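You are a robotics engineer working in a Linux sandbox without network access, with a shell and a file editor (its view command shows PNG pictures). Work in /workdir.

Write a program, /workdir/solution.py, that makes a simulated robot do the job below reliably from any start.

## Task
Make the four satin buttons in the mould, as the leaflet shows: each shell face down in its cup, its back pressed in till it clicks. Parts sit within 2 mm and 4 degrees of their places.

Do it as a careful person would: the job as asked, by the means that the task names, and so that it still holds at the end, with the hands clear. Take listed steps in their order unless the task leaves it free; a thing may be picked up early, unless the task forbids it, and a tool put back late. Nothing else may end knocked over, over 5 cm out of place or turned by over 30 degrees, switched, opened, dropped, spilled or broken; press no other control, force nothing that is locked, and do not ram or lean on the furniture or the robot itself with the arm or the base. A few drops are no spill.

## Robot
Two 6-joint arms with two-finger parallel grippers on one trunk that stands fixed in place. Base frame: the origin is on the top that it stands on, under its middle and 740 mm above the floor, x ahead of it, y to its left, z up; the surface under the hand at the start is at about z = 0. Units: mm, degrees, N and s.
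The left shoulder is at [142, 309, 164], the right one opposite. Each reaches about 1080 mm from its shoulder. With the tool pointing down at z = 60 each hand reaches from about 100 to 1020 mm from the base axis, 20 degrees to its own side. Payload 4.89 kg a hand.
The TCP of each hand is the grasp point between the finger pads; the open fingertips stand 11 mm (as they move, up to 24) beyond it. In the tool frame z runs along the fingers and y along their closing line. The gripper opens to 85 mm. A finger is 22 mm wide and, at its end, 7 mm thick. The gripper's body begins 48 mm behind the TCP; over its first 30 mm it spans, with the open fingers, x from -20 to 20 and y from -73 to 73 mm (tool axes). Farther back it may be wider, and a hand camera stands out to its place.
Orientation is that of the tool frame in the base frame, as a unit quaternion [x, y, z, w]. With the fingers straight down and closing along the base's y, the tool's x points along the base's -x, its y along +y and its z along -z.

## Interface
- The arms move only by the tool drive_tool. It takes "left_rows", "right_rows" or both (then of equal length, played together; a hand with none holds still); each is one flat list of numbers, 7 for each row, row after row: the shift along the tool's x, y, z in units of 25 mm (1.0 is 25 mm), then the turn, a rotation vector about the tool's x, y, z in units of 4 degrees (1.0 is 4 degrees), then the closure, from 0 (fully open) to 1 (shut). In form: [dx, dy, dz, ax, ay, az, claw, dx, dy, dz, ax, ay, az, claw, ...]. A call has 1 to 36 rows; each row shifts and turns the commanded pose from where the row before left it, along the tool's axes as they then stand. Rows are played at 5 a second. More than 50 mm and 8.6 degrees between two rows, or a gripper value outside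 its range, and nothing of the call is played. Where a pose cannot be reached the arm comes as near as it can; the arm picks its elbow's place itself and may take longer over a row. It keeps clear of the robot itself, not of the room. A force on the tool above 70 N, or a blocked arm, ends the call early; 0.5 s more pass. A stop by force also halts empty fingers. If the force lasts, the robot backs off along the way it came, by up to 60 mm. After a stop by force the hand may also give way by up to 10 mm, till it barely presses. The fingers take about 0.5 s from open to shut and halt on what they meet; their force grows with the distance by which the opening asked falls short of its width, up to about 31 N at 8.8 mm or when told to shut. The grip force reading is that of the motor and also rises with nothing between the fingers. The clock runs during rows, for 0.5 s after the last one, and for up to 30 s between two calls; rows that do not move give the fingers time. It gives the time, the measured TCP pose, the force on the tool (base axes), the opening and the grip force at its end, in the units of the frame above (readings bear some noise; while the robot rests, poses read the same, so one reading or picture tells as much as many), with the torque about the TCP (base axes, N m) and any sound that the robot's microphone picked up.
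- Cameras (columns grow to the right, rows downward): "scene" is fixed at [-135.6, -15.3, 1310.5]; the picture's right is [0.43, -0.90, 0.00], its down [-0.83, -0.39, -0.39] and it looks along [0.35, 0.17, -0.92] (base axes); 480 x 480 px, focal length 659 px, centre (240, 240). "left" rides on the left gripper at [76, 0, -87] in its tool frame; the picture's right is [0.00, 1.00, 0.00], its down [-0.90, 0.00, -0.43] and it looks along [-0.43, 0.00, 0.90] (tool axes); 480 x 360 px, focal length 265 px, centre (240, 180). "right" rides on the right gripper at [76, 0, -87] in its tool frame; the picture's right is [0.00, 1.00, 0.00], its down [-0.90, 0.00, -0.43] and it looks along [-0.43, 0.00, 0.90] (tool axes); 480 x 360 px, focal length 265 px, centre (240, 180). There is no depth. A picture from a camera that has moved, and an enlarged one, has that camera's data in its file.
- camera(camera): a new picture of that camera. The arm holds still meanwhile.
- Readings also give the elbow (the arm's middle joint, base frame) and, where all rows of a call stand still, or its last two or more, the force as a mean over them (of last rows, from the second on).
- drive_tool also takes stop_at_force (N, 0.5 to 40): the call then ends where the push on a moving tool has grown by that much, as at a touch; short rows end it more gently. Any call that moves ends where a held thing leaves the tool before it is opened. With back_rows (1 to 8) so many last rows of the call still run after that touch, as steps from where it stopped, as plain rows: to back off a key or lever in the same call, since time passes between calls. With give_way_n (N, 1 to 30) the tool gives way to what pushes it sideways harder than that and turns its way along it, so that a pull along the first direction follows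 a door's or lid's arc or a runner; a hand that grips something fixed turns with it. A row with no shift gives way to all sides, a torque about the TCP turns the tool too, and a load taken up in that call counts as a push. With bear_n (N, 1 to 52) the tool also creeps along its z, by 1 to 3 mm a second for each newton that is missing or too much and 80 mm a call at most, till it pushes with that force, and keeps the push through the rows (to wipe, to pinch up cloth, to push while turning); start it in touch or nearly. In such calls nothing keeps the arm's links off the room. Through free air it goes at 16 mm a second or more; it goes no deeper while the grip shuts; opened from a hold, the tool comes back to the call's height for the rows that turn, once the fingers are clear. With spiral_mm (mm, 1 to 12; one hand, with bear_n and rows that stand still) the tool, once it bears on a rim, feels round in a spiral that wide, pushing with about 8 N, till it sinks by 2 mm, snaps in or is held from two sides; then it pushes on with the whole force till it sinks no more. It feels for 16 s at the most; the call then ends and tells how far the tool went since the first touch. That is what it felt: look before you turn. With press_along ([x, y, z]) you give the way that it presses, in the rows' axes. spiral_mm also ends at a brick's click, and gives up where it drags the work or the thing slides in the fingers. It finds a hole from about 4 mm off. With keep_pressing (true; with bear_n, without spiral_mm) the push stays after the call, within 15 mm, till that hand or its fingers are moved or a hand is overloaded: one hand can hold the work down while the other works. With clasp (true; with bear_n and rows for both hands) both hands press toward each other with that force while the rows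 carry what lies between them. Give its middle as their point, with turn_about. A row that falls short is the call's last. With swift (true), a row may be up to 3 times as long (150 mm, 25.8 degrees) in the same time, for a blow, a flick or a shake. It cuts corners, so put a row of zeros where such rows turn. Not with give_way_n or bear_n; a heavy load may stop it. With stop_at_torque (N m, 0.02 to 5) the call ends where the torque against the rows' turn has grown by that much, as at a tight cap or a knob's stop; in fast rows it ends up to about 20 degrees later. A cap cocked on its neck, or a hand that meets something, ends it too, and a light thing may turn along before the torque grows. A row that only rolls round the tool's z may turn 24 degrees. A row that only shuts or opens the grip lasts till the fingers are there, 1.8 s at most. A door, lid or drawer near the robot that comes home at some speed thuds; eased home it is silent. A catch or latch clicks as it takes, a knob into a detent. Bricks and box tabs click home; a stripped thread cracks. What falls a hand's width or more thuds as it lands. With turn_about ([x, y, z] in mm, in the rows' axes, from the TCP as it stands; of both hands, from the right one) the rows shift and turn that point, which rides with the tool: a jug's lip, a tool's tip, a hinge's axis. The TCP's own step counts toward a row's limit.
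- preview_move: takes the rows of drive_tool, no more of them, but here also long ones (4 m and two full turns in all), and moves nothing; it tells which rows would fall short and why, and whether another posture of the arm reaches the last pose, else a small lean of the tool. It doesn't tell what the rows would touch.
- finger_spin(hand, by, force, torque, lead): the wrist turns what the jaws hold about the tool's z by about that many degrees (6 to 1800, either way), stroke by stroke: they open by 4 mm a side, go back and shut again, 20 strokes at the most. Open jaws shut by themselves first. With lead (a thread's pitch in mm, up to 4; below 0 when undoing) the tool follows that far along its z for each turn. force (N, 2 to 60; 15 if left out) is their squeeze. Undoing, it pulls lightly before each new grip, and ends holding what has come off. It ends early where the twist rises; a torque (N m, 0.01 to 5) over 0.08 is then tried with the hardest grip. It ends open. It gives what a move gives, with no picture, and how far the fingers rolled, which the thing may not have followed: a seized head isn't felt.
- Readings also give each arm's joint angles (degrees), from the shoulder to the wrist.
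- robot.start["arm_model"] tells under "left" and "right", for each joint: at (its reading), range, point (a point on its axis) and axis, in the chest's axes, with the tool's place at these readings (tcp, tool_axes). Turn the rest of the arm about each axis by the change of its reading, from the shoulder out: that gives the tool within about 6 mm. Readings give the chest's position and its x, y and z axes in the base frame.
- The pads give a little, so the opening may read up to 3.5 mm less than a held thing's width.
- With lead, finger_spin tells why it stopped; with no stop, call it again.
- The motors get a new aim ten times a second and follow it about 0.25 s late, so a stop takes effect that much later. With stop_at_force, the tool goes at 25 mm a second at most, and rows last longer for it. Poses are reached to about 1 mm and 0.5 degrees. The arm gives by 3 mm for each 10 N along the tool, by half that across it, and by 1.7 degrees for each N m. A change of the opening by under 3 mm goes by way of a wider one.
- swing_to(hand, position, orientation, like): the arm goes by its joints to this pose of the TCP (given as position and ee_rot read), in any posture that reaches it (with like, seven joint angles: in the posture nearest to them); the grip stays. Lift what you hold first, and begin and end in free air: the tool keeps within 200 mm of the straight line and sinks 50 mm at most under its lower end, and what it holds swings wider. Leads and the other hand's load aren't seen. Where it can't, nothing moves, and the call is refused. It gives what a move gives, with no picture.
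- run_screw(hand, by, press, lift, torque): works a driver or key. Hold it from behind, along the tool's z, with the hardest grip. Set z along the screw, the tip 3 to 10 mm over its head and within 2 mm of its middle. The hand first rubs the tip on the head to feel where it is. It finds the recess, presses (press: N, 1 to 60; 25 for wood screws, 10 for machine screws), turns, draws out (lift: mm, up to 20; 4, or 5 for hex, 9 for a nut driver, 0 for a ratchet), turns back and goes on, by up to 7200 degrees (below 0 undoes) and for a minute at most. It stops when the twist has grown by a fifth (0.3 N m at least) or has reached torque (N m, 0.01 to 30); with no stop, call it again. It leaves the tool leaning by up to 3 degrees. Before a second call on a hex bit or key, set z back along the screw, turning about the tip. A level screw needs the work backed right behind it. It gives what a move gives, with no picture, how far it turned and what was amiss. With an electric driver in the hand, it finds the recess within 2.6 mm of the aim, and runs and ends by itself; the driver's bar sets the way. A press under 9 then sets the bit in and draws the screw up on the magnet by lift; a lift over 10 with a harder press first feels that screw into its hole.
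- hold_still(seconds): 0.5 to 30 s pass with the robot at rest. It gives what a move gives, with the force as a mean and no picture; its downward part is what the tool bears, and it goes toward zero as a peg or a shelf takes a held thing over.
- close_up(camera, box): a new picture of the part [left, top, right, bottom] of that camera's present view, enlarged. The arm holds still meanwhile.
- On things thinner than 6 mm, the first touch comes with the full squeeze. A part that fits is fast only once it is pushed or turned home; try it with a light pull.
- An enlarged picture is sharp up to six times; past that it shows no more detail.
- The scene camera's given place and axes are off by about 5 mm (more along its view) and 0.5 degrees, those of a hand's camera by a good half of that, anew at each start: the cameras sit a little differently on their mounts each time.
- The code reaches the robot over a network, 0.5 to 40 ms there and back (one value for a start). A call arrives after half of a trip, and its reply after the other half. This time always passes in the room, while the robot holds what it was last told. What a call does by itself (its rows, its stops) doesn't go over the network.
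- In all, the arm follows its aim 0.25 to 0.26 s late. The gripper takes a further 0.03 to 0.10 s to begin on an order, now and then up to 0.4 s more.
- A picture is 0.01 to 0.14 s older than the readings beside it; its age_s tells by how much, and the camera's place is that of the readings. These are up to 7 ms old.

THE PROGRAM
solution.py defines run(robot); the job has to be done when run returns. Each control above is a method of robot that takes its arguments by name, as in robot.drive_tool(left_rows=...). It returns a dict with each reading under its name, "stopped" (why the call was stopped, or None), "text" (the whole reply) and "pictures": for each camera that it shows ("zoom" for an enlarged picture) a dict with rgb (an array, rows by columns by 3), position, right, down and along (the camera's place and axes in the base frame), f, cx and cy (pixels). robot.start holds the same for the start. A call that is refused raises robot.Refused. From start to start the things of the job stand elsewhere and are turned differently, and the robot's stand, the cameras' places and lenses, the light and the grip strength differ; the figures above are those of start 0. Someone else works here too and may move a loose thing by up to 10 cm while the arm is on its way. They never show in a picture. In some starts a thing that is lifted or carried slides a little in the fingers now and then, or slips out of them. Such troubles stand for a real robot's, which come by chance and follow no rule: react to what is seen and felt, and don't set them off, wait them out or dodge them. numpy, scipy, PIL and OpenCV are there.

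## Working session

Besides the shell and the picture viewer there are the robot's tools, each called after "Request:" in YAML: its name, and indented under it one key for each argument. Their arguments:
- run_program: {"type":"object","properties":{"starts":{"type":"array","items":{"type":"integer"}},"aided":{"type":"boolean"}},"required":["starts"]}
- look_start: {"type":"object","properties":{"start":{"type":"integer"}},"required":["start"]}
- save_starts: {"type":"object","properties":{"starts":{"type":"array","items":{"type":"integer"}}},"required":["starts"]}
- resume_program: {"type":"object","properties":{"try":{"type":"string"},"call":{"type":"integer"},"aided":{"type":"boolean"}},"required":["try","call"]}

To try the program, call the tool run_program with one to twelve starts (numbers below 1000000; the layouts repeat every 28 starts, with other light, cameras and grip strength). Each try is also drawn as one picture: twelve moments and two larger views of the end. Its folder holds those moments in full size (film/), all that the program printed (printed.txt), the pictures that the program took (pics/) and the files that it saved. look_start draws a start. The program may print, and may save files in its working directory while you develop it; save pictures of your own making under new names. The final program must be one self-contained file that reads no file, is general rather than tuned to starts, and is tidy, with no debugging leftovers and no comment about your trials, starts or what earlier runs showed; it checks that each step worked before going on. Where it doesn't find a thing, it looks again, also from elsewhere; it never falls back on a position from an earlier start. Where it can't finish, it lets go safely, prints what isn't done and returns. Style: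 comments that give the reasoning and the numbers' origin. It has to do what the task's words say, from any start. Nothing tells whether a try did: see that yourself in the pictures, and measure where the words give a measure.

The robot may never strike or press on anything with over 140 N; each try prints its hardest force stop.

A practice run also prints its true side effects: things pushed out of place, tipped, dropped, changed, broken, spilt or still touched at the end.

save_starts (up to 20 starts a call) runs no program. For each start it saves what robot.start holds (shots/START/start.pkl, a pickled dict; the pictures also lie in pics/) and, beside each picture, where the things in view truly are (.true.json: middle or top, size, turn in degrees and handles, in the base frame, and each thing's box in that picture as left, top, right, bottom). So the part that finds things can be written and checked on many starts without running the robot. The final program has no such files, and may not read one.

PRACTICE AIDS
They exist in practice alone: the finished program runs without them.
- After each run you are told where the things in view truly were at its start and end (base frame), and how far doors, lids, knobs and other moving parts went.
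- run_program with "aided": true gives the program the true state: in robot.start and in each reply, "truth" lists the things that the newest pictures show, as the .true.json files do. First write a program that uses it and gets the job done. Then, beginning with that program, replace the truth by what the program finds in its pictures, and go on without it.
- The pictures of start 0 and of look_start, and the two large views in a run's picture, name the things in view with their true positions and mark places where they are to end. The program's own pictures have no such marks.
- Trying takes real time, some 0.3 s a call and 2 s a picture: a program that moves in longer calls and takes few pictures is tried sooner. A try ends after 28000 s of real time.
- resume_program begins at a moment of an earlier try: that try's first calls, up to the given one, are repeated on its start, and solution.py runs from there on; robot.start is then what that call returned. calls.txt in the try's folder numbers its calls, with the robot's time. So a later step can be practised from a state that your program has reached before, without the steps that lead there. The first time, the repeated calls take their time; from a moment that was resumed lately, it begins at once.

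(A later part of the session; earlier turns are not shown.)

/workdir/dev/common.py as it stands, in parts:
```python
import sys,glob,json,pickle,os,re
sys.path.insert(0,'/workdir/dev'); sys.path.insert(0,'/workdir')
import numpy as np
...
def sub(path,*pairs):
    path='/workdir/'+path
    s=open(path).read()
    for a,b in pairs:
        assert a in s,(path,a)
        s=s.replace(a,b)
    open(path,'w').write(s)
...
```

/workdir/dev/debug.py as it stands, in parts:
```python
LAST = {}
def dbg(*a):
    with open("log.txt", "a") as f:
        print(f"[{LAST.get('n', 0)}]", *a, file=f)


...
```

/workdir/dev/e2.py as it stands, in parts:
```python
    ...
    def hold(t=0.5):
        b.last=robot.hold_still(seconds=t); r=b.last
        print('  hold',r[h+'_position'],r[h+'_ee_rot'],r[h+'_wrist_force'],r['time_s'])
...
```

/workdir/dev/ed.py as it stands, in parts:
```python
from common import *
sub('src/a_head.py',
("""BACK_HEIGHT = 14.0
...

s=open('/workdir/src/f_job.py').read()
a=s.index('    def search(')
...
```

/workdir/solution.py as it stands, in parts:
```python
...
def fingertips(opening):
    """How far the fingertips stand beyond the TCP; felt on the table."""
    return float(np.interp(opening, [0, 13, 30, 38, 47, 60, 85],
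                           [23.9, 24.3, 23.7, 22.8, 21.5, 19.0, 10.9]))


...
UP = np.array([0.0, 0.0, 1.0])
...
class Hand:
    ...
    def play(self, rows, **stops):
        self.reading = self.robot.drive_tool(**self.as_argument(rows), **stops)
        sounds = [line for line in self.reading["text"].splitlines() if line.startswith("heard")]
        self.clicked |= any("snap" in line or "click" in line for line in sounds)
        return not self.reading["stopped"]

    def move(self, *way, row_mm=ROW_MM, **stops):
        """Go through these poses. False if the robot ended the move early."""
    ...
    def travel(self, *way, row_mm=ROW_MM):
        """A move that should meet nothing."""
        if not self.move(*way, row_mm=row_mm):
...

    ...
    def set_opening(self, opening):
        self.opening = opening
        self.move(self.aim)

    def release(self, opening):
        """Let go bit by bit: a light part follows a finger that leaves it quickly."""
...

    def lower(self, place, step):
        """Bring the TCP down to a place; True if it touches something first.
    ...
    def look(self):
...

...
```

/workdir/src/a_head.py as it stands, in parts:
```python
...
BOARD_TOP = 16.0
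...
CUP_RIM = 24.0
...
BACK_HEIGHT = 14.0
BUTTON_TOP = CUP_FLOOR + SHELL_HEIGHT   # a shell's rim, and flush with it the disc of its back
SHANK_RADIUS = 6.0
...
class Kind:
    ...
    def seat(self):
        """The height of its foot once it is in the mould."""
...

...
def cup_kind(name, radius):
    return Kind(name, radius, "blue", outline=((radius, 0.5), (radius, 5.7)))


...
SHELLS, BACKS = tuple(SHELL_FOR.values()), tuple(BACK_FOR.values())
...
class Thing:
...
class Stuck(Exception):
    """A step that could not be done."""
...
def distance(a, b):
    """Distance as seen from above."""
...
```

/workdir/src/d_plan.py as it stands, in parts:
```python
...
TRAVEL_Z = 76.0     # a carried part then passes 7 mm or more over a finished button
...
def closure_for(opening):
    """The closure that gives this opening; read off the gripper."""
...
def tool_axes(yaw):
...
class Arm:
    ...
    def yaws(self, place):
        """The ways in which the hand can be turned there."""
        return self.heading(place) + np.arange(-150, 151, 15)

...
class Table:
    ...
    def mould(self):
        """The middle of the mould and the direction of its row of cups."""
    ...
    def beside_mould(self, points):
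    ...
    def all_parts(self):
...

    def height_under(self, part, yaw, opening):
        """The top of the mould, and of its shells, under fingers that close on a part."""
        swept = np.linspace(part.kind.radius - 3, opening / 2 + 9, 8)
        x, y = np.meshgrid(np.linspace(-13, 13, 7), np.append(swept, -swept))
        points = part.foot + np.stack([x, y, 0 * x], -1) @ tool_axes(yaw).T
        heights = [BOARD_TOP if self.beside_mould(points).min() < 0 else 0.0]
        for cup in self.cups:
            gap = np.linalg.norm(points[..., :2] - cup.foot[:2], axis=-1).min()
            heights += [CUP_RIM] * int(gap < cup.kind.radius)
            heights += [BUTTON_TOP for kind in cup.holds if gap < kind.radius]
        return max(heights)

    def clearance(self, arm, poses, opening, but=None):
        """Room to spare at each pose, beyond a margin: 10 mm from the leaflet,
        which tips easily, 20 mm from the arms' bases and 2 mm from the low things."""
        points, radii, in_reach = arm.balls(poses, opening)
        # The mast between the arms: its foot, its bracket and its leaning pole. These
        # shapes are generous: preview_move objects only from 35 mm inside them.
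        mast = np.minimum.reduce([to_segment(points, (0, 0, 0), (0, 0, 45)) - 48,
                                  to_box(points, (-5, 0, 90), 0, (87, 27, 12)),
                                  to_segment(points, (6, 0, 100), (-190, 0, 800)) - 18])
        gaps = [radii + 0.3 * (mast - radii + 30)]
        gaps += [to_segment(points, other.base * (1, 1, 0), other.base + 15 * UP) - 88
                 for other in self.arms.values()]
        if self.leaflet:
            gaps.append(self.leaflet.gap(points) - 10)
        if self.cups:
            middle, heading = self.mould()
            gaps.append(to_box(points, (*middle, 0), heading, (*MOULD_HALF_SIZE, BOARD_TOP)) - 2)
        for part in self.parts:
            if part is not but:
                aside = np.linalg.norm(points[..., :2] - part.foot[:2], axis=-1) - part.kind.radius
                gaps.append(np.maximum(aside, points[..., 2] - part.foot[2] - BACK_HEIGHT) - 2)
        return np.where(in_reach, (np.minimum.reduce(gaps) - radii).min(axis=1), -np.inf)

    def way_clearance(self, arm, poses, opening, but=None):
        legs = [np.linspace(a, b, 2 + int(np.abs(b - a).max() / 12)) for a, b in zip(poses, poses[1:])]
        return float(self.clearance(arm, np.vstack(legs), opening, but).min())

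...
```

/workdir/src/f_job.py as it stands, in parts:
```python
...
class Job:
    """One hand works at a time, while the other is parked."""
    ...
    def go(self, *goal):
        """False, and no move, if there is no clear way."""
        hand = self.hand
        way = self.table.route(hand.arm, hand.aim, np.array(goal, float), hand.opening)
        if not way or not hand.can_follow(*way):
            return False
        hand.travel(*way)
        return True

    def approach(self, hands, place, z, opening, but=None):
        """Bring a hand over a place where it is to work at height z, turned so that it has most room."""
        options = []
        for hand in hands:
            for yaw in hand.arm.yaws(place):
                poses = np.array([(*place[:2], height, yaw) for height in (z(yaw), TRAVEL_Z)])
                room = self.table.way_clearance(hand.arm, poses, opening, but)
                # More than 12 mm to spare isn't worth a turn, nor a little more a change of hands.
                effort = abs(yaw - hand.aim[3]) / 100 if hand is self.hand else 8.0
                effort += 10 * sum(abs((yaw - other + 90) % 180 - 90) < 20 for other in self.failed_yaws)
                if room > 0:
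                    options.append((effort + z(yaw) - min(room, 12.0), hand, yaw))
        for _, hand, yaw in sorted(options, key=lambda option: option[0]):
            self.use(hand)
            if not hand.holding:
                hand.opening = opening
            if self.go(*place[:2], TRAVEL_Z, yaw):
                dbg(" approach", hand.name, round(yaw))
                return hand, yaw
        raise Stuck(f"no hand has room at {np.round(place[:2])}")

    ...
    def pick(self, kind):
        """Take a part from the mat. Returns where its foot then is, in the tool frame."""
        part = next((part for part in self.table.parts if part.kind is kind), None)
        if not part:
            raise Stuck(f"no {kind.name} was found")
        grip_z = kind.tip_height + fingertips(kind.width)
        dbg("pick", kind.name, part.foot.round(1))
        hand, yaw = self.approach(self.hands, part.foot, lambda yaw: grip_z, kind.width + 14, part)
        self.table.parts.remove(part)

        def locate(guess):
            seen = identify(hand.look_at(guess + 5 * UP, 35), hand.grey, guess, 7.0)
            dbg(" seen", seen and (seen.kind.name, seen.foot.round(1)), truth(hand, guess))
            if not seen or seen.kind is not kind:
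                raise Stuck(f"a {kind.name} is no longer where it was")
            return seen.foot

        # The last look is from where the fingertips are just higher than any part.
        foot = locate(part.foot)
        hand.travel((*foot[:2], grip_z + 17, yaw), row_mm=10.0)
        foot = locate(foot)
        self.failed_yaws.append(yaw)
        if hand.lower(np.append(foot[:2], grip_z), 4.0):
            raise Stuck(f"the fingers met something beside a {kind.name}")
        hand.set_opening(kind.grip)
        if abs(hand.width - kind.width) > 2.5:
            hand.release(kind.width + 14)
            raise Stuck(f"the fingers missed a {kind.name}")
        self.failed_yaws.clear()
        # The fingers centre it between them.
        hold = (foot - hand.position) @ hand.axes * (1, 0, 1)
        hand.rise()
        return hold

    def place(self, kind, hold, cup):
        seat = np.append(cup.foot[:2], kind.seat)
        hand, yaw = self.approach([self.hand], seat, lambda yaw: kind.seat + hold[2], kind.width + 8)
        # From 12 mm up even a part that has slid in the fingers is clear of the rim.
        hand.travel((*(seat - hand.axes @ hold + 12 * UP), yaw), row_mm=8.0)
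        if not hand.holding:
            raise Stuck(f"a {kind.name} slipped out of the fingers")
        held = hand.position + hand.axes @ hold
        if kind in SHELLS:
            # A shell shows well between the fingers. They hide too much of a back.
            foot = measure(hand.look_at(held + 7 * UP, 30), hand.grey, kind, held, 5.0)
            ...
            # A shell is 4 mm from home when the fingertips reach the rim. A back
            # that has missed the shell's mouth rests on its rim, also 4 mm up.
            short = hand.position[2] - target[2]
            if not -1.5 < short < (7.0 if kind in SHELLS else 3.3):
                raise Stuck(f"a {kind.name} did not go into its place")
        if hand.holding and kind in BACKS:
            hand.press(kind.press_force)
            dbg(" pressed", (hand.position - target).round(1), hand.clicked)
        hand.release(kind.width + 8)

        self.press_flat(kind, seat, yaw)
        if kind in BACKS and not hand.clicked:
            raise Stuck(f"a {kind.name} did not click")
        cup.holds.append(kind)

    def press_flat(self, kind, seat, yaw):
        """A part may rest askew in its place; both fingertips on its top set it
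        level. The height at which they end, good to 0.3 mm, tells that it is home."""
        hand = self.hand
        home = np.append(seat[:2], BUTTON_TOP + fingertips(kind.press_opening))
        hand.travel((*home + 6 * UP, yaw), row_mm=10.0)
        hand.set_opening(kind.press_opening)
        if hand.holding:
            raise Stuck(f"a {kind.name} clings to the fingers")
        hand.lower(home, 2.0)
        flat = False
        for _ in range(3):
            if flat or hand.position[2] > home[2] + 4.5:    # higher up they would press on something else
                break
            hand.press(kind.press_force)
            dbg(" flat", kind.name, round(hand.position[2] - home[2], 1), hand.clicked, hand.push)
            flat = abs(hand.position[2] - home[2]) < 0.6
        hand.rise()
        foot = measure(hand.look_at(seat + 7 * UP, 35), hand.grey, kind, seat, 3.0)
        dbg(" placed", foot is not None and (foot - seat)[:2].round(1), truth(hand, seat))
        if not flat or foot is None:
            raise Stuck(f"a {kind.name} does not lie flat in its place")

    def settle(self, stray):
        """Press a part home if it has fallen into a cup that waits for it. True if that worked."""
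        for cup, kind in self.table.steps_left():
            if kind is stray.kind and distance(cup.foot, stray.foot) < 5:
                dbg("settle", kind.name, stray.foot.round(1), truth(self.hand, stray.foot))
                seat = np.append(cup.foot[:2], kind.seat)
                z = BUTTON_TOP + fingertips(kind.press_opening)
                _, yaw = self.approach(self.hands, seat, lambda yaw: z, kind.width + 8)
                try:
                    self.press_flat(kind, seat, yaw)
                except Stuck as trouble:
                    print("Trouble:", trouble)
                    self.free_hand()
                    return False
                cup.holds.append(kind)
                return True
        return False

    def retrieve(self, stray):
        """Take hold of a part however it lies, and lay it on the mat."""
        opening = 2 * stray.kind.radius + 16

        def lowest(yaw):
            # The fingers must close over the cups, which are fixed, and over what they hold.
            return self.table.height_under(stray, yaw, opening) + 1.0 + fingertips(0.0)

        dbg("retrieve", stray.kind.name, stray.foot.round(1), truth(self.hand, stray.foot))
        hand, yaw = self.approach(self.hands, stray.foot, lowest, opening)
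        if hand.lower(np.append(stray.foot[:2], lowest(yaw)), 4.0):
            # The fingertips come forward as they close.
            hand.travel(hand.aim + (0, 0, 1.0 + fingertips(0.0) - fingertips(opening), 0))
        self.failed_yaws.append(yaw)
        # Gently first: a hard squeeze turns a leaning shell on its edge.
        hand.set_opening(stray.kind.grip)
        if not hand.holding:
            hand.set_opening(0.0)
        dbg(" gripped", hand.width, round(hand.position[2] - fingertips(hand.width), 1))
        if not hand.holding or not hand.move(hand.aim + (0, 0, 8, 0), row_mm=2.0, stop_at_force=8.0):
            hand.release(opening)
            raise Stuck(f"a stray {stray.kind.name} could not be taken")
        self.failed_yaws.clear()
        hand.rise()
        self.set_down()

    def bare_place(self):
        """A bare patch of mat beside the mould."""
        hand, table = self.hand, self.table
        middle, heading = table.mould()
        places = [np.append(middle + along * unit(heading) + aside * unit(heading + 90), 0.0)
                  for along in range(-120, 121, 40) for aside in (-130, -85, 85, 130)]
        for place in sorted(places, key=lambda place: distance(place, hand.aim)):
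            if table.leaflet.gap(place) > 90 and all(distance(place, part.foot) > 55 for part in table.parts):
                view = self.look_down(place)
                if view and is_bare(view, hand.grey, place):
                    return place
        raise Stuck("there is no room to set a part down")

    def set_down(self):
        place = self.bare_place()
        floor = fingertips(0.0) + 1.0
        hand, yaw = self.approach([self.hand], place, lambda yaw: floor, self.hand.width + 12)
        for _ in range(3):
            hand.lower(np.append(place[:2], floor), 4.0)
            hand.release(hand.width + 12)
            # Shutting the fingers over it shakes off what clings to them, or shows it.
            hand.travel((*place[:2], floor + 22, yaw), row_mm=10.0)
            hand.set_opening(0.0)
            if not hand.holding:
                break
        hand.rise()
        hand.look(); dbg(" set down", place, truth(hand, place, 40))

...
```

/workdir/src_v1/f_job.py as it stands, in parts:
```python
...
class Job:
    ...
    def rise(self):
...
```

```bash
cd /workdir; sed -n '89,112p' runs/029_start83/moves.txt | cut -c1-200
```

```text
89 drive_tool 6 [309.4, 161.5, 76.6] [0.4, 0.0, 0.0] 45.8 0.1 76.0 []
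90 drive_tool 4 [309.4, 161.5, 58.5] [0.4, -0.1, -0.2] 45.8 0.2 77.3 []
91 drive_tool 3 [309.4, 161.5, 58.5] [0.3, 0.8, 0.0] 25.9 0.0 78.6 []
92 drive_tool 3 [309.1, 160.6, 57.1] [-0.7, 1.5, 0.5] 25.9 0.0 79.7 []
93 drive_tool 3 [309.1, 160.7, 56.6] [0.4, 0.4, 2.3] 25.9 0.1 80.9 []
94 drive_tool 3 [308.6, 160.7, 56.6] [1.3, -0.6, 1.6] 25.9 0.0 81.8 ["stopped in row 2 (right hand): the force on the tool changed by as much as was asked; the commanded pose now lies on the row's lin
95 drive_tool 14 [308.7, 160.8, 56.4] [0.0, 1.2, 0.9] 25.9 0.4 83.4 ["stopped in row 6 (right hand): the force on the tool changed by as much as was asked; the commanded pose now lies on the row's lin
96 drive_tool 14 [308.7, 160.9, 56.1] [0.3, -0.3, 2.0] 25.9 0.2 85.5 ["stopped in row 8 (right hand): the force on the tool changed by as much as was asked; the commanded pose now lies on the row's li
97 drive_tool 14 [309.1, 161.0, 55.6] [0.5, 0.0, 0.7] 25.9 0.0 87.0 ["stopped in row 5 (right hand): the force on the tool changed by as much as was asked; the commanded pose now lies on the row's lin
98 drive_tool 4 [308.9, 160.6, 76.1] [-0.1, -0.4, 0.2] 25.9 0.1 88.4 []
99 close_up 0 None None None None None ['2.97 times; it has an f, cx and cy of its own']
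100 preview_move 1 None None None None None ['every row is in reach']
101 drive_tool 3 [307.3, 160.6, 75.9] [0.7, 0.1, -0.7] 53.8 0.1 89.6 []
102 drive_tool 3 [307.4, 160.5, 72.6] [-0.4, 0.3, -0.4] 53.8 0.1 90.7 []
103 drive_tool 3 [306.7, 161.0, 68.9] [0.8, -0.6, 0.0] 53.8 0.0 91.8 []
104 drive_tool 3 [307.5, 160.4, 63.8] [-0.1, -0.5, 0.6] 53.8 0.0 93.0 []
105 drive_tool 3 [306.6, 160.8, 60.2] [0.4, 0.4, -0.3] 53.8 0.1 94.1 []
106 drive_tool 3 [306.7, 160.7, 56.8] [-0.4, 0.7, 0.1] 53.8 0.0 95.2 []
107 drive_tool 3 [307.6, 160.9, 53.3] [0.7, -0.2, 0.7] 53.8 0.1 96.3 []
108 drive_tool 3 [307.7, 160.7, 48.6] [0.2, 0.2, -0.2] 53.8 0.0 97.5 []
109 drive_tool 3 [307.9, 160.6, 51.0] [-0.5, -0.2, 4.8] 34.6 4.9 98.8 []
110 drive_tool 3 [297.4, 165.0, 52.6] [-18.1, 7.6, 5.9] 5.3 19.7 100.0 ['stopped in row 1 (right hand): the held thing left the tool; the commanded pose is now the measured one']
111 drive_tool 7 [299.2, 164.4, 59.9] [-13.4, 4.9, 5.9] 5.6 19.5 101.9 []
112 drive_tool 4 [303.1, 160.3, 72.5] [-0.2, 0.0, 0.0] 0.0 16.7 103.3 ['stopped in row 4 (right hand): the held thing left the tool; the commanded pose is now the measured one']
```

```bash
cd /workdir; cp -r src src_v2; cat > /tmp/e.py <<'EOF'
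import sys,re; sys.path.insert(0,'/workdir/dev')
from common import sub
sub('src/a_head.py',
('''outline=((radius, 0.5), (radius, 5.7)))''','''outline=((radius, 0.5), (radius, 5.7)), top=CUP_RIM - BOARD_TOP)'''))
s=open('/workdir/src/d_plan.py').read()
a=s.index('    def height_under'); b=s.index('        points, radii, in_reach = arm.balls')
s=s[:a]+'''    def low_things(self, place, yaw, inner, outer):
        """The height of each piece of the mould and the parts, and its gap to fingers
        that reach from `inner` to `outer` mm on both sides of a place."""
        swept = np.linspace(inner, outer, 8)
        x, y = np.meshgrid(np.linspace(-11, 11, 7), np.append(swept, -swept))
        points = place + np.stack([x, y, 0 * x], -1) @ tool_axes(yaw).T
        things = [(BOARD_TOP, self.beside_mould(points).min())]
        for thing in self.cups + self.all_parts():
            gap = np.linalg.norm(points[..., :2] - thing.foot[:2], axis=-1).min()
            things.append((thing.foot[2] + thing.kind.top, gap - thing.kind.radius))
            if thing.kind in BACKS:
                things.append((thing.foot[2] + BACK_HEIGHT, gap - SHANK_RADIUS))
        return things

    def crowding(self, place, yaw, opening, tip_z):
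        """A cost for the low things within 10 mm of the fingers, which are 12 mm thick at their height."""
        things = self.low_things(place, yaw, opening / 2, opening / 2 + 12)
        return sum(max(10 - gap, 0) ** 2 / 5 for top, gap in things if top > tip_z - 1)

    def height_under(self, part, yaw, opening):
        """The top of the highest thing under fingers that close on a part."""
        things = self.low_things(part.foot, yaw, part.kind.radius - 3, opening / 2 + 7)
        return max([top for top, gap in things if gap < 2], default=0.0)

    def clearance(self, arm, poses, opening):
        """Room to spare from the high things at each pose, beyond a margin:
        10 mm from the leaflet, which tips easily, and 20 mm from the arms' bases."""
'''+s[b:]
a=s.index('        if self.cups:\n            middle, heading = self.mould()\n            gaps'); b=s.index('        return np.where(in_reach')
s=s[:a]+s[b:]
s=s.replace('def way_clearance(self, arm, poses, opening, but=None)','def way_clearance(self, arm, poses, opening)').replace('np.vstack(legs), opening, but)','np.vstack(legs), opening)')
s=s.replace('np.arange(-150, 151, 15)','np.arange(-150, 151, 6)')
open('/workdir/src/d_plan.py','w').write(s)

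s=open('/workdir/src/f_job.py').read()
a=s.index('    def approach('); b=s.index('        for _, hand, yaw in sorted(options')
s=s[:a]+'''    def approach(self, hands, place, tip_z, opening):
        """Bring a hand over a place, turned so that it has most room. tip_z(yaw) is
        how low its fingertips are to go there; the lower the better."""
        options = []
        for hand in hands:
            for yaw in hand.arm.yaws(place):
                tip = tip_z(yaw)
                poses = np.array([(*place[:2], z, yaw) for z in (tip + fingertips(opening), TRAVEL_Z)])
                room = self.table.way_clearance(hand.arm, poses, opening)
                # More than 12 mm to spare isn't worth a turn, nor a little more a change of hands.
                cost = (abs(yaw - hand.aim[3]) / 100 if hand is self.hand else 8.0) - min(room, 12.0)
                cost += 10 * sum(abs((yaw - other + 90) % 180 - 90) < 20 for other in self.failed_yaws)
                if room > 0:
                    options.append((cost + 3 * tip + self.table.crowding(place, yaw, opening, tip), hand, yaw))
'''+s[b:]
open('/workdir/src/f_job.py','w').write(s)
sub('src/f_job.py',
('''        hand, yaw = self.approach(self.hands, part.foot, lambda yaw: grip_z, kind.width + 14, part)
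        self.table.parts.remove(part)
''','''        self.table.parts.remove(part)
        hand, yaw = self.approach(self.hands, part.foot, lambda yaw: kind.tip_height, kind.width + 14)
'''),
('''        self.failed_yaws.append(yaw)
        if hand.lower(np.append(foot[:2], grip_z), 4.0):''','''        self.failed_yaws.append(yaw)
        hand.opening = kind.width + 8       # wider was for the view alone
        if hand.lower(np.append(foot[:2], grip_z), 4.0):'''),
('''            hand.release(kind.width + 14)
''','''            hand.release(kind.width + 8)
'''),
('''lambda yaw: kind.seat + hold[2], kind.width + 8)''','''lambda yaw: CUP_RIM, kind.width + 8)'''),
('''        self.press_flat(kind, seat, yaw)
        if kind in BACKS and not''','''        self.press_flat(Thing(kind, seat), seat, yaw)
        if kind in BACKS and not'''),
('''    def press_flat(self, kind, seat, yaw):''','''    def press_flat(self, part, seat, yaw):'''),
('''        hand = self.hand
        home = np.append(seat[:2], BUTTON_TOP + fingertips(kind.press_opening))
        hand.travel((*home + 6 * UP, yaw), row_mm=10.0)
''','''        hand, kind = self.hand, part.kind
        home = np.append(seat[:2], BUTTON_TOP + fingertips(kind.press_opening))
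        hand.travel((*part.foot[:2], home[2] + 6, yaw), row_mm=10.0)
'''),
('''        hand.lower(home, 2.0)
        flat = False
''','''        if hand.lower(np.append(part.foot[:2], home[2]), 2.0):
            # An edge that rests on the rim has to slide off it, and the pads draw it along.
            hand.move(hand.aim + (*(seat - part.foot)[:2], -1, 0), row_mm=1.0, stop_at_force=kind.press_force)
        flat = False
'''),
('''                z = BUTTON_TOP + fingertips(kind.press_opening)
                _, yaw = self.approach(self.hands, seat, lambda yaw: z, kind.width + 8)
                try:
                    self.press_flat(kind, seat, yaw)
''','''                _, yaw = self.approach(self.hands, seat, lambda yaw: CUP_RIM, kind.width + 8)
                try:
                    self.press_flat(stray, seat, yaw)
'''),
('''        opening = 2 * stray.kind.radius + 16

        def lowest(yaw):
            # The fingers must close over the cups, which are fixed, and over what they hold.
            return self.table.height_under(stray, yaw, opening) + 1.0 + fingertips(0.0)
''','''        place, opening = self.bare_place(stray.foot), 2 * stray.kind.radius + 14

        def lowest(yaw):
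            # The fingers must close over the cups, which are fixed, and over what they hold.
            return self.table.height_under(stray, yaw, opening) + 0.5
'''),
('''hand.lower(np.append(stray.foot[:2], lowest(yaw)), 4.0)''','''hand.lower(np.append(stray.foot[:2], lowest(yaw) + fingertips(0.0)), 4.0)'''),
('''hand.aim + (0, 0, 1.0 + fingertips(0.0) - fingertips(opening), 0)''','''hand.aim + (0, 0, fingertips(0.0) - fingertips(opening), 0)'''),
('''        hand.rise()
        self.set_down()

    def bare_place(self):''','''        hand.rise()
        self.set_down(place)

    def bare_place(self, near):'''),
('''distance(place, hand.aim)):
            if table.leaflet''','''distance(place, near)):
            if table.leaflet'''),
('''    def set_down(self):
        place = self.bare_place()
        floor = fingertips(0.0) + 1.0
        hand, yaw = self.approach([self.hand], place, lambda yaw: floor, self.hand.width + 12)
''','''    def set_down(self, place):
        floor = fingertips(0.0) + 1.0
        hand, yaw = self.approach([self.hand], place, lambda yaw: 1.0, self.hand.width + 12)
'''),
('''            self.set_down()

    # The whole''','''            self.set_down(self.bare_place(self.hand.aim))

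    # The whole'''),
)
EOF
python3 /tmp/e.py; sh dev/build.sh
cat > dev/drops.py <<'EOF'


import random
RNG = random.Random()
plain_place = Job.place
DROPPED = set()


def dropping_place(self, kind, hold, cup):
    if (kind, id(cup)) not in DROPPED or RNG.random() < DROP_AGAIN:
        DROPPED.add((kind, id(cup)))
        hand = self.hand
        goal = np.array([*cup.foot[:2], hand.aim[2], hand.aim[3]])
        mode = RNG.choice(["path", "path", "path", "over"])
        rows = hand.rows(hand.aim, goal)
        n = len(rows)
        rows += [[0.0] * 6 + [closure_for(hand.opening)]] * 3
        k = RNG.randrange(max(n - 3, 0), n + 1) if mode == "path" else 99
        for row in range(k, len(rows)):
            rows[row] = rows[row][:6] + [closure_for(kind.width + 1)]
        hand.play(rows); hand.aim = goal
        hand.set_opening(kind.width + 2); hand.set_opening(kind.width + 6); hand.move(hand.aim + (0, 0, 45, 0)); hand.set_opening(kind.grip)
        hand.look()
        placed = [p for p in self.table.all_parts() if p.kind is kind]
        ts = [t for t in LAST.get("truth") or [] if t["name"].startswith(kind.name[:5]) and t["name"].endswith(kind.name[-4:])
              and all(distance(t["centre"], p.foot) > 6 or t["centre"][2] > p.foot[2] + 10 for p in placed)]
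        dbg("DROP", kind.name, mode, [((np.array(t["centre"]) - (*cup.foot[:2], 0)).round().tolist(), t["tilt"]) for t in ts])
        raise Stuck("drop")
    plain_place(self, kind, hold, cup)


DROP_AGAIN = 0.25
Job.place = dropping_place
EOF
cat src/[a-f]_*.py dev/debug.py dev/drops.py > solution.py; python3 -c "import solution"
```

```text
(no output)
```

Request:
run_program:
  starts: [83,84,85,86,87,88]
  aided: true

```text
start 83: the program ran to its end; ended at 392 s after 457 calls; force stops 0; side effects: none; picture: runs/031_start83/film.png
truly, at the start (base frame, mm): large satin button shell middle [406.0, 290.0, 6.0], turned -3.0 degrees; large satin button shell middle [106.0, 63.0, 6.0], turned 34.0 degrees; small satin button shell middle [409.0, 55.0, 6.0], turned 16.0 degrees; small satin button shell middle [257.0, 244.0, 6.0], turned 84.0 degrees; large button back middle [108.0, -65.0, 7.0], turned -27.0 degrees; large button back middle [141.0, 129.0, 7.0], turned 176.0 degrees; small button back middle [390.0, -55.0, 7.0], turned 137.0 degrees; small button back middle [230.0, 142.0, 7.0], turned -157.0 degrees; leaflet middle [553.0, 52.0, 133.0], turned -88.0 degrees; cloth weight middle [480.0, -365.0, 15.0], turned 90.0 degrees; flap template middle [300.0, -245.0, 11.0], turned -178.0 degrees; gold cuff button middle [595.0, 585.0, 6.0], turned 90.0 degrees; cloth weight middle [480.0, -440.0, 15.0], turned 90.0 degrees; black ostrich plume middle [526.0, 622.0, 6.0], turned 179.0 degrees; collar template middle [315.0, -350.0, 11.0], turned 2.0 degrees; black ostrich plume middle [448.0, 622.0, 6.0], turned -178.0 degrees
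truly, at the end (base frame, mm): large satin button shell middle [310.0, 96.0, 24.0], turned -5.0 degrees; large satin button shell middle [310.0, 160.0, 24.0], turned 29.0 degrees; small satin button shell middle [333.0, 9.0, 22.0], turned 25.0 degrees; small satin button shell middle [310.0, 38.0, 24.0], turned 85.0 degrees; large button back middle [108.0, -65.0, 7.0], turned -27.0 degrees; large button back middle [141.0, 129.0, 7.0], turned 176.0 degrees; small button back middle [390.0, -55.0, 7.0], turned 137.0 degrees; small button back middle [230.0, 142.0, 7.0], turned -157.0 degrees; leaflet middle [553.0, 52.0, 133.0], turned -88.0 degrees
Trouble: drop
Trouble: drop
Trouble: drop
Trouble: drop
Trouble: a stray small shell could not be taken
Trouble: a stray small shell could not be taken
Trouble: a stray small shell could not be taken
Trouble: a stray small shell could not be taken
Trouble: a stray small shell could not be taken
Not done, because a stray small shell could not be taken. Still to go in: small shell, large back, large back, small back, small back.

start 84: the program ran to its end; ended at 254 s after 348 calls; force stops 0; side effects: none; picture: runs/031_start84/film.png
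truly, at the start (base frame, mm): large satin button shell middle [95.0, 177.0, 6.0], turned -109.0 degrees; small satin button shell middle [225.0, -16.0, 6.0], turned -20.0 degrees; small satin button shell middle [366.0, 242.0, 6.0], turned -96.0 degrees; large button back middle [161.0, 54.0, 7.0], turned -24.0 degrees; large button back middle [354.0, 349.0, 7.0], turned -138.0 degrees; small button back middle [228.0, 164.0, 7.0], turned -77.0 degrees; small button back middle [237.0, 39.0, 7.0], turned -41.0 degrees; black ostrich plume middle [448.0, 672.0, 6.0], turned -178.0 degrees; white ostrich plume middle [378.0, 672.0, 6.0], turned 177.0 degrees; black ostrich plume middle [526.0, 672.0, 6.0], turned 179.0 degrees; gold cuff button middle [595.0, 635.0, 6.0], turned 90.0 degrees; leaflet middle [522.0, 208.0, 133.0], turned -93.0 degrees; flap template middle [300.0, -195.0, 11.0], turned -178.0 degrees; cloth weight middle [480.0, -315.0, 15.0], turned 90.0 degrees
truly, at the end (base frame, mm): large satin button shell middle [231.0, 147.0, 13.0], turned -118.0 degrees; large satin button shell middle [310.0, 210.0, 24.0], turned 41.0 degrees; small satin button shell middle [225.0, -16.0, 6.0], turned -20.0 degrees; small satin button shell middle [366.0, 242.0, 6.0], turned -96.0 degrees; large button back middle [161.0, 54.0, 7.0], turned -24.0 degrees; large button back middle [354.0, 349.0, 7.0], turned -138.0 degrees; small button back middle [228.0, 164.0, 7.0], turned -77.0 degrees; small button back middle [237.0, 39.0, 7.0], turned -41.0 degrees; leaflet middle [522.0, 208.0, 133.0], turned -93.0 degrees
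Trouble: drop
Trouble: a large shell is no longer where it was
Trouble: drop
Trouble: a stray small back could not be taken
Trouble: a stray small back could not be taken
Trouble: a stray small back could not be taken
Trouble: a stray small back could not be taken
Not done, because a stray small back could not be taken. Still to go in: large shell, small shell, small shell, large back, large back, small back, small back.

start 85: the program ran to its end; ended at 828 s after 892 calls; force stops 0; side effects: none; picture: runs/031_start85/film.png
truly, at the start (base frame, mm): large satin button shell middle [148.0, 165.0, 6.0], turned -71.0 degrees; small satin button shell middle [393.0, 445.0, 6.0], turned 39.0 degrees; small satin button shell middle [195.0, 61.0, 6.0], turned -66.0 degrees; large button back middle [215.0, -50.0, 7.0], turned -76.0 degrees; large button back middle [399.0, 108.0, 7.0], turned 125.0 degrees; small button back middle [347.0, -42.0, 7.0], turned -129.0 degrees; small button back middle [342.0, -108.0, 7.0], turned -151.0 degrees; leaflet middle [544.0, 67.0, 133.0], turned -92.0 degrees; gold cuff button middle [595.0, 635.0, 6.0], turned 90.0 degrees; black ostrich plume middle [526.0, 672.0, 6.0], turned 179.0 degrees; black ostrich plume middle [448.0, 672.0, 6.0], turned -178.0 degrees; white ostrich plume middle [378.0, 672.0, 6.0], turned 177.0 degrees; flap template middle [300.0, -195.0, 11.0], turned -178.0 degrees; leaflet middle [691.0, 930.0, 149.0], turned -90.0 degrees
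truly, at the end (base frame, mm): large satin button shell middle [310.0, 146.0, 24.0], turned 102.0 degrees; large satin button shell middle [310.0, 210.0, 24.0], turned -71.0 degrees; small satin button shell middle [310.0, 88.0, 24.0], turned 38.0 degrees; small satin button shell middle [310.0, 34.0, 24.0], turned -62.0 degrees; large button back middle [310.0, 210.0, 32.0], turned -76.0 degrees; large button back middle [310.0, 146.0, 32.0], turned 122.0 degrees; small button back middle [310.0, 88.0, 32.0], turned -133.0 degrees; small button back middle [310.0, 34.0, 32.0], turned -131.0 degrees; leaflet middle [624.0, -585.0, 133.0], turned -90.0 degrees; cloth weight middle [480.0, -540.0, 15.0], turned 90.0 degrees; cloth weight middle [480.0, -465.0, 15.0], turned 90.0 degrees; leaflet middle [544.0, 67.0, 133.0], turned -92.0 degrees; cloth weight middle [480.0, -390.0, 15.0], turned 90.0 degrees; cloth weight middle [480.0, -315.0, 15.0], turned 90.0 degrees
Trouble: drop
Trouble: drop
Trouble: drop
Trouble: drop
Trouble: drop
Trouble: drop
Trouble: drop
Trouble: drop
Trouble: drop
Trouble: drop
Trouble: drop
Trouble: drop
Four buttons are made.

start 86: the program ran to its end; ended at 300 s after 353 calls; force stops 0; side effects: none; picture: runs/031_start86/film.png
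truly, at the start (base frame, mm): large satin button shell middle [180.0, 139.0, 6.0], turned 28.0 degrees; large satin button shell middle [386.0, -130.0, 6.0], turned 169.0 degrees; small satin button shell middle [371.0, 70.0, 6.0], turned -4.0 degrees; small satin button shell middle [407.0, 358.0, 6.0], turned 36.0 degrees; large button back middle [326.0, -140.0, 7.0], turned -159.0 degrees; large button back middle [375.0, 3.0, 7.0], turned 162.0 degrees; small button back middle [100.0, -9.0, 7.0], turned 85.0 degrees; small button back middle [302.0, 245.0, 7.0], turned -62.0 degrees; leaflet middle [547.0, 106.0, 133.0], turned -93.0 degrees; cloth weight middle [480.0, -365.0, 15.0], turned 90.0 degrees; gold cuff button middle [595.0, 585.0, 6.0], turned 90.0 degrees; cloth weight middle [480.0, -440.0, 15.0], turned 90.0 degrees; black ostrich plume middle [526.0, 622.0, 6.0], turned 179.0 degrees; flap template middle [300.0, -245.0, 11.0], turned -178.0 degrees; collar template middle [315.0, -350.0, 11.0], turned 2.0 degrees
truly, at the end (base frame, mm): large satin button shell middle [310.0, 96.0, 24.0], turned 178.0 degrees; large satin button shell middle [310.0, 160.0, 24.0], turned 173.0 degrees; small satin button shell middle [343.0, 57.0, 22.0], turned -5.0 degrees; small satin button shell middle [407.0, 358.0, 6.0], turned 36.0 degrees; large button back middle [326.0, -140.0, 7.0], turned -159.0 degrees; large button back middle [375.0, 3.0, 7.0], turned 162.0 degrees; small button back middle [100.0, -9.0, 7.0], turned 85.0 degrees; small button back middle [302.0, 245.0, 7.0], turned -62.0 degrees; leaflet middle [547.0, 106.0, 133.0], turned -93.0 degrees
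Trouble: drop
Trouble: a large shell is no longer where it was
Trouble: drop
Trouble: drop
Trouble: a stray small shell could not be taken
Trouble: the fingers met something beside a small shell
Trouble: the fingers met something beside a small shell
Trouble: the fingers met something beside a small shell
Trouble: the fingers met something beside a small shell
Not done, because the fingers met something beside a small shell. Still to go in: small shell, small shell, large back, large back, small back, small back.

start 87: the program ran to its end; ended at 614 s after 696 calls; force stops 0; side effects: none; picture: runs/031_start87/film.png
truly, at the start (base frame, mm): large satin button shell middle [146.0, 91.0, 6.0], turned -70.0 degrees; large satin button shell middle [229.0, -108.0, 6.0], turned 34.0 degrees; small satin button shell middle [247.0, 196.0, 6.0], turned 39.0 degrees; small satin button shell middle [102.0, -8.0, 6.0], turned -84.0 degrees; large button back middle [436.0, -182.0, 7.0], turned 5.0 degrees; large button back middle [376.0, 39.0, 7.0], turned -136.0 degrees; small button back middle [388.0, -103.0, 7.0], turned 134.0 degrees; small button back middle [275.0, 284.0, 7.0], turned -175.0 degrees; leaflet middle [562.0, 135.0, 133.0], turned -79.0 degrees; cloth weight middle [480.0, -365.0, 15.0], turned 90.0 degrees; flap template middle [300.0, -245.0, 11.0], turned -178.0 degrees; gold cuff button middle [595.0, 585.0, 6.0], turned 90.0 degrees; cloth weight middle [480.0, -440.0, 15.0], turned 90.0 degrees; collar template middle [315.0, -350.0, 11.0], turned 2.0 degrees
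truly, at the end (base frame, mm): large satin button shell middle [310.0, 160.0, 24.0], turned -69.0 degrees; large satin button shell middle [310.0, 96.0, 24.0], turned 40.0 degrees; small satin button shell middle [310.0, 38.0, 24.0], turned 19.0 degrees; small satin button shell middle [310.0, -16.0, 24.0], turned -82.0 degrees; large button back middle [379.0, 51.0, 13.0], turned 139.0 degrees; large button back middle [383.0, 37.0, 7.0], turned -134.0 degrees; small button back middle [388.0, -103.0, 7.0], turned 134.0 degrees; small button back middle [275.0, 284.0, 7.0], turned -175.0 degrees; leaflet middle [562.0, 135.0, 133.0], turned -79.0 degrees
Trouble: drop
Trouble: drop
Trouble: drop
Trouble: drop
Trouble: drop
Trouble: a stray large back could not be taken
Trouble: a stray large back could not be taken
Trouble: a stray large back could not be taken
Trouble: a stray large back could not be taken
Trouble: a stray large back could not be taken
Not done, because a stray large back could not be taken. Still to go in: large back, large back, small back, small back.

start 88: the program ran to its end; ended at 312 s after 373 calls; force stops 0; side effects: none; picture: runs/031_start88/film.png
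truly, at the start (base frame, mm): large satin button shell middle [256.0, 276.0, 6.0], turned 40.0 degrees; large satin button shell middle [119.0, 146.0, 6.0], turned 164.0 degrees; small satin button shell middle [71.0, 211.0, 6.0], turned -121.0 degrees; small satin button shell middle [265.0, -138.0, 6.0], turned -159.0 degrees; large button back middle [126.0, 21.0, 7.0], turned 88.0 degrees; large button back middle [389.0, 294.0, 7.0], turned -58.0 degrees; small button back middle [393.0, -106.0, 7.0], turned 173.0 degrees; small button back middle [226.0, -59.0, 7.0], turned 130.0 degrees; leaflet middle [545.0, -21.0, 133.0], turned -90.0 degrees; black ostrich plume middle [448.0, 622.0, 6.0], turned -178.0 degrees; black ostrich plume middle [526.0, 622.0, 6.0], turned 179.0 degrees; white ostrich plume middle [378.0, 622.0, 6.0], turned 177.0 degrees; gold cuff button middle [595.0, 585.0, 6.0], turned 90.0 degrees; flap template middle [300.0, -245.0, 11.0], turned -178.0 degrees
truly, at the end (base frame, mm): large satin button shell middle [310.0, 160.0, 24.0], turned 42.0 degrees; large satin button shell middle [310.0, 96.0, 24.0], turned 165.0 degrees; small satin button shell middle [71.0, 211.0, 6.0], turned -121.0 degrees; small satin button shell middle [287.0, -60.0, 6.0], turned -159.0 degrees; large button back middle [126.0, 21.0, 7.0], turned 88.0 degrees; large button back middle [389.0, 294.0, 7.0], turned -58.0 degrees; small button back middle [393.0, -106.0, 7.0], turned 173.0 degrees; small button back middle [226.0, -59.0, 7.0], turned 130.0 degrees; leaflet middle [545.0, -21.0, 133.0], turned -90.0 degrees
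Trouble: drop
Trouble: drop
Trouble: drop
Trouble: the fingers met something beside a small shell
Trouble: the fingers met something beside a small shell
Trouble: the fingers met something beside a small shell
Trouble: the fingers met something beside a small shell
Trouble: the fingers met something beside a small shell
Not done, because the fingers met something beside a small shell. Still to go in: small shell, small shell, large back, large back, small back, small back.
```

```bash
cd /workdir; python3 dev/stat.py 031 | grep -v "TROUBLE drop" | cut -c1-135
```

```text
031_start83 snaps 0 thuds 0 Not done, because a stray small shell could not be taken. Still to go in: small shell, large back, l
     [58] DROP large shell path [([45.0, 65.0, 6.0], 0)]
     [121] DROP large shell over [([0.0, -1.0, 25.0], 4)]
     [153] settle large shell [309.8  94.4  26. ] [('large shell', [310.0, 95.0, 25.0], 4)]
     [180] DROP small shell path [([53.0, 12.0, 6.0], 0)]
     [243] DROP small shell path [([22.0, 25.0, 22.0], 0)]
     [272] retrieve small shell [332.2   9.1  26. ] [('small shell', [333.0, 9.0, 22.0], 0)]
     [283]  gripped 0.3 29.1
     [286] TROUBLE a stray small shell could not be taken [332.7   8.7  52.9 168.4] 43.3 [('large shell', [310.0, 96.0, 24.0], 0), ('la
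     [315] retrieve small shell [332.2   9.1  26. ] [('small shell', [333.0, 9.0, 22.0], 0)]
     [325]  gripped 0.0 29.5
     [328] TROUBLE a stray small shell could not be taken [332.5   9.   53.3  84.5] 42.3 [('large shell', [310.0, 96.0, 24.0], 0), ('la
     [357] retrieve small shell [332.2   9.1  26. ] [('small shell', [333.0, 9.0, 22.0], 0)]
     [367]  gripped 0.1 29.2
     [370] TROUBLE a stray small shell could not be taken [331.7   8.7  53.1 168.6] 42.3 [('large shell', [310.0, 96.0, 24.0], 0), ('la
     [399] retrieve small shell [332.2   9.1  26. ] [('small shell', [333.0, 9.0, 22.0], 0)]
     [409]  gripped 0.1 29.8
     [412] TROUBLE a stray small shell could not be taken [332.1   9.4  54.1  84.4] 42.8 [('large shell', [310.0, 96.0, 24.0], 0), ('la
     [441] retrieve small shell [332.2   9.1  26. ] [('small shell', [333.0, 9.0, 22.0], 0)]
     [451]  gripped 0.0 29.2
     [454] TROUBLE a stray small shell could not be taken [331.5   8.8  53.1 168.2] 42.8 [('large shell', [310.0, 96.0, 24.0], 0), ('la
031_start84 snaps 0 thuds 0 Not done, because a stray small back could not be taken. Still to go in: large shell, small shell, s
     [58] DROP large shell over [([1.0, 1.0, 25.0], 5)]
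     [88] settle large shell [311.  210.3  26. ] [('large shell', [311.0, 211.0, 25.0], 5)]
     [104] TROUBLE a large shell is no longer where it was [ 95.6 177.   42.1  97.5] 51.2 []
     [136] DROP large shell path [([-79.0, 1.0, 13.0], 34)]
     [184] retrieve small back [310.  208.3  26. ] [('large shell', [310.0, 210.0, 24.0], 0)]
     [195]  gripped 0.0 29.0
     [198] TROUBLE a stray small back could not be taken [310.3 208.9  52.9  86.8] 38.1 [('large shell', [231.0, 147.0, 13.0], 34), ('l
     [230] retrieve small back [310.  209.3  26. ] [('large shell', [310.0, 210.0, 24.0], 0)]
     [240]  gripped 0.0 28.9
     [243] TROUBLE a stray small back could not be taken [310.3 209.   52.8 111. ] 38.3 [('large shell', [231.0, 147.0, 13.0], 34), ('l
     [283] retrieve small back [310.  209.3  26. ] [('large shell', [310.0, 210.0, 24.0], 0)]
     [293]  gripped 0.0 29.2
     [296] TROUBLE a stray small back could not be taken [310.5 208.9  53.   62.9] 37.8 [('large shell', [231.0, 147.0, 13.0], 34), ('l
     [332] retrieve small back [310.  209.3  26. ] [('large shell', [310.0, 210.0, 24.0], 0)]
     [342]  gripped 0.1 29.3
     [345] TROUBLE a stray small back could not be taken [310.1 209.4  53.1 134.8] 38.4 [('large shell', [231.0, 147.0, 13.0], 34), ('l
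031_start85 snaps 4 thuds 0 Four buttons are made.
     [54] DROP large shell path [([-45.0, 42.0, 13.0], 36)]
     [93] retrieve large shell [265. 254.  10.] [('large shell', [265.0, 253.0, 13.0], 36)]
     [109]  gripped 37.7 1.7
     [188] DROP large shell path [([-62.0, 40.0, 6.0], 0)]
     [253] DROP small shell path [([-82.0, -23.0, 6.0], 0)]
     [287] DROP small shell path [([-47.0, -9.0, 11.0], 38)]
     [322] retrieve small shell [262.  79.  10.] [('small shell', [263.0, 79.0, 11.0], 38)]
     [338]  gripped 29.1 1.1
     [404] DROP small shell path [([-1.0, -2.0, 25.0], 8)]
     [439] settle small shell [309.2  86.2  26. ] [('small shell', [309.0, 86.0, 25.0], 8)]
     [468] DROP small shell over [([1.0, -0.0, 24.0], 4)]
     [502] settle small shell [310.4  34.2  26. ] [('small shell', [311.0, 34.0, 24.0], 4)]
     [530] DROP large back path [([1.0, -0.0, 33.0], 0)]
     [563] settle large back [310.6 210.3  26. ] [('large shell', [310.0, 210.0, 24.0], 0), ('largen back', [311.0, 210.0, 33.0], 0)]
     [592] DROP large back over [([0.0, -0.0, 33.0], 0)]
     [624] settle large back [309.9 146.2  26. ] [('large shell', [310.0, 146.0, 24.0], 0), ('largen back', [310.0, 146.0, 33.0], 0)]
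     [654] DROP small back path [([20.0, -144.0, 7.0], 0)]
     [685] DROP small back over [([-0.0, -0.0, 33.0], 0)]
     [716] settle small back [310.2  88.2  26. ] [('small shell', [310.0, 88.0, 24.0], 0), ('smalln back', [310.0, 88.0, 33.0], 0)]
     [746] DROP small back path [([2.0, -10.0, 36.0], 0)]
     [779] retrieve small back [312.4  24.2  26. ] [('small shell', [310.0, 34.0, 24.0], 0), ('smalln back', [312.0, 24.0, 36.0], 0)]
     [788]  gripped 24.0 29.2
     [837] DROP small back over [([-0.0, -0.0, 33.0], 0)]
     [867] settle small back [310.4  34.2  26. ] [('small shell', [310.0, 34.0, 24.0], 0), ('smalln back', [310.0, 34.0, 33.0], 0)]
031_start86 snaps 0 thuds 0 Not done, because the fingers met something beside a small shell. Still to go in: small shell, small
     [55] DROP large shell path [([-123.0, -19.0, 6.0], 0)]
     [79] TROUBLE a large shell is no longer where it was [ 385.6 -129.8   42.6   59.9] 51.6 []
     [147] DROP large shell path [([-71.0, 9.0, 6.0], 180)]
     [179]  hold [-0.1 -0.  25.5] fit [ 0.2 -0.2 -0. ] w 37.3 ('true', [-1.5, 0.3, -0.1], 180)
     [211] DROP small shell path [([30.0, 17.0, 22.0], 0)]
     [241] retrieve small shell [340.1  54.   26. ] [('small shell', [340.0, 55.0, 22.0], 0)]
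     [252]  gripped 0.1 26.5
     [255] TROUBLE a stray small shell could not be taken [340.4  54.2  51.  171.2] 42.4 [('large shell', [310.0, 96.0, 24.0], 180), ('
     [278] TROUBLE the fingers met something beside a small shell [339.   57.3  47.  177.3] 36.5 [('large shell', [310.0, 96.0, 24.0], 
     [302] TROUBLE the fingers met something beside a small shell [337.2  56.9  46.8 177.3] 36.8 [('large shell', [310.0, 96.0, 24.0], 
     [326] TROUBLE the fingers met something beside a small shell [337.1  58.   46.8 177.3] 37.0 [('large shell', [310.0, 96.0, 24.0], 
     [350] TROUBLE the fingers met something beside a small shell [338.2  58.4  46.8 177.4] 36.2 [('large shell', [310.0, 96.0, 24.0], 
031_start87 snaps 0 thuds 0 Not done, because a stray large back could not be taken. Still to go in: large back, large back, sma
     [55] DROP large shell path [([-15.0, -40.0, 28.0], 32)]
     [100] retrieve large shell [294.9 120.1  26. ] [('large shell', [295.0, 120.0, 28.0], 32)]
     [110]  gripped 38.1 25.6
     [187] DROP large shell path [([-3.0, -0.0, 25.0], 7)]
     [215] settle large shell [307.9  96.1  26. ] [('large shell', [307.0, 96.0, 25.0], 7)]
     [242] DROP small shell path [([-5.0, -1.0, 26.0], 17)]
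     [273] retrieve small shell [305.   36.8  26. ] [('small shell', [305.0, 37.0, 26.0], 17)]
     [283]  gripped 29.0 24.4
     [359] DROP small shell path [([-49.0, 26.0, 8.0], 19)]
     [393] retrieve small shell [260.   9.  10.] [('small shell', [261.0, 10.0, 8.0], 19)]
     [410]  gripped 28.8 0.6
     [486] DROP large back path [([69.0, -109.0, 13.0], 121), ([73.0, -123.0, 7.0], 0)]
     [514] retrieve large back [311.9  91.1  26. ] [('large shell', [310.0, 96.0, 24.0], 0)]
     [524]  gripped 0.0 29.0
     [527] TROUBLE a stray large back could not be taken [312.4  91.3  53.4 110.2] 47.3 [('large shell', [310.0, 160.0, 24.0], 0), ('la
     [556] retrieve large back [311.9  91.1  26. ] [('large shell', [310.0, 96.0, 24.0], 0)]
     [566]  gripped 0.1 29.5
     [569] TROUBLE a stray large back could not be taken [310.9  91.1  53.3 134.1] 46.8 [('large shell', [310.0, 160.0, 24.0], 0), ('la
     [597] retrieve large back [311.9  91.1  26. ] [('large shell', [310.0, 96.0, 24.0], 0)]
     [607]  gripped 0.0 29.4
     [610] TROUBLE a stray large back could not be taken [311.3  90.7  53.3  86.4] 46.9 [('large shell', [310.0, 160.0, 24.0], 0), ('la
     [639] retrieve large back [311.9  91.1  26. ] [('large shell', [310.0, 96.0, 24.0], 0)]
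     [649]  gripped 0.1 29.7
     [652] TROUBLE a stray large back could not be taken [311.3  91.2  53.6 110.1] 46.7 [('large shell', [310.0, 160.0, 24.0], 0), ('la
     [680] retrieve large back [311.9  91.1  26. ] [('large shell', [310.0, 96.0, 24.0], 0)]
     [690]  gripped 0.0 29.8
     [693] TROUBLE a stray large back could not be taken [312.3  90.8  53.7  62.3] 47.1 [('large shell', [310.0, 160.0, 24.0], 0), ('la
031_start88 snaps 0 thuds 0 Not done, because the fingers met something beside a small shell. Still to go in: small shell, small
     [58] DROP large shell over [([0.0, 1.0, 24.0], 3)]
     [87] settle large shell [309.9 159.9  26. ] [('large shell', [310.0, 161.0, 24.0], 3)]
     [117] DROP large shell over [([6.0, -1.0, 26.0], 12)]
     [163] retrieve large shell [316.   94.7  26. ] [('large shell', [316.0, 95.0, 26.0], 12)]
     [173]  gripped 38.4 25.8
     [250] DROP small shell path [([-23.0, -97.0, 6.0], 0)]
     [274] TROUBLE the fingers met something beside a small shell [285.4 -60.5  38.6  51.4] 37.9 [('large shell', [310.0, 96.0, 24.0], 
     [298] TROUBLE the fingers met something beside a small shell [286.  -60.8  38.9  51.4] 37.5 [('large shell', [310.0, 96.0, 24.0], 
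     [321] TROUBLE the fingers met something beside a small shell [287.  -59.9  38.8  51.4] 37.4 [('large shell', [310.0, 96.0, 24.0], 
     [346] TROUBLE the fingers met something beside a small shell [285.8 -60.4  38.7  51.6] 37.7 [('large shell', [310.0, 96.0, 24.0], 
     [370] TROUBLE the fingers met something beside a small shell [286.3 -60.7  38.6  51.3] 37.5 [('large shell', [310.0, 96.0, 24.0], 
```

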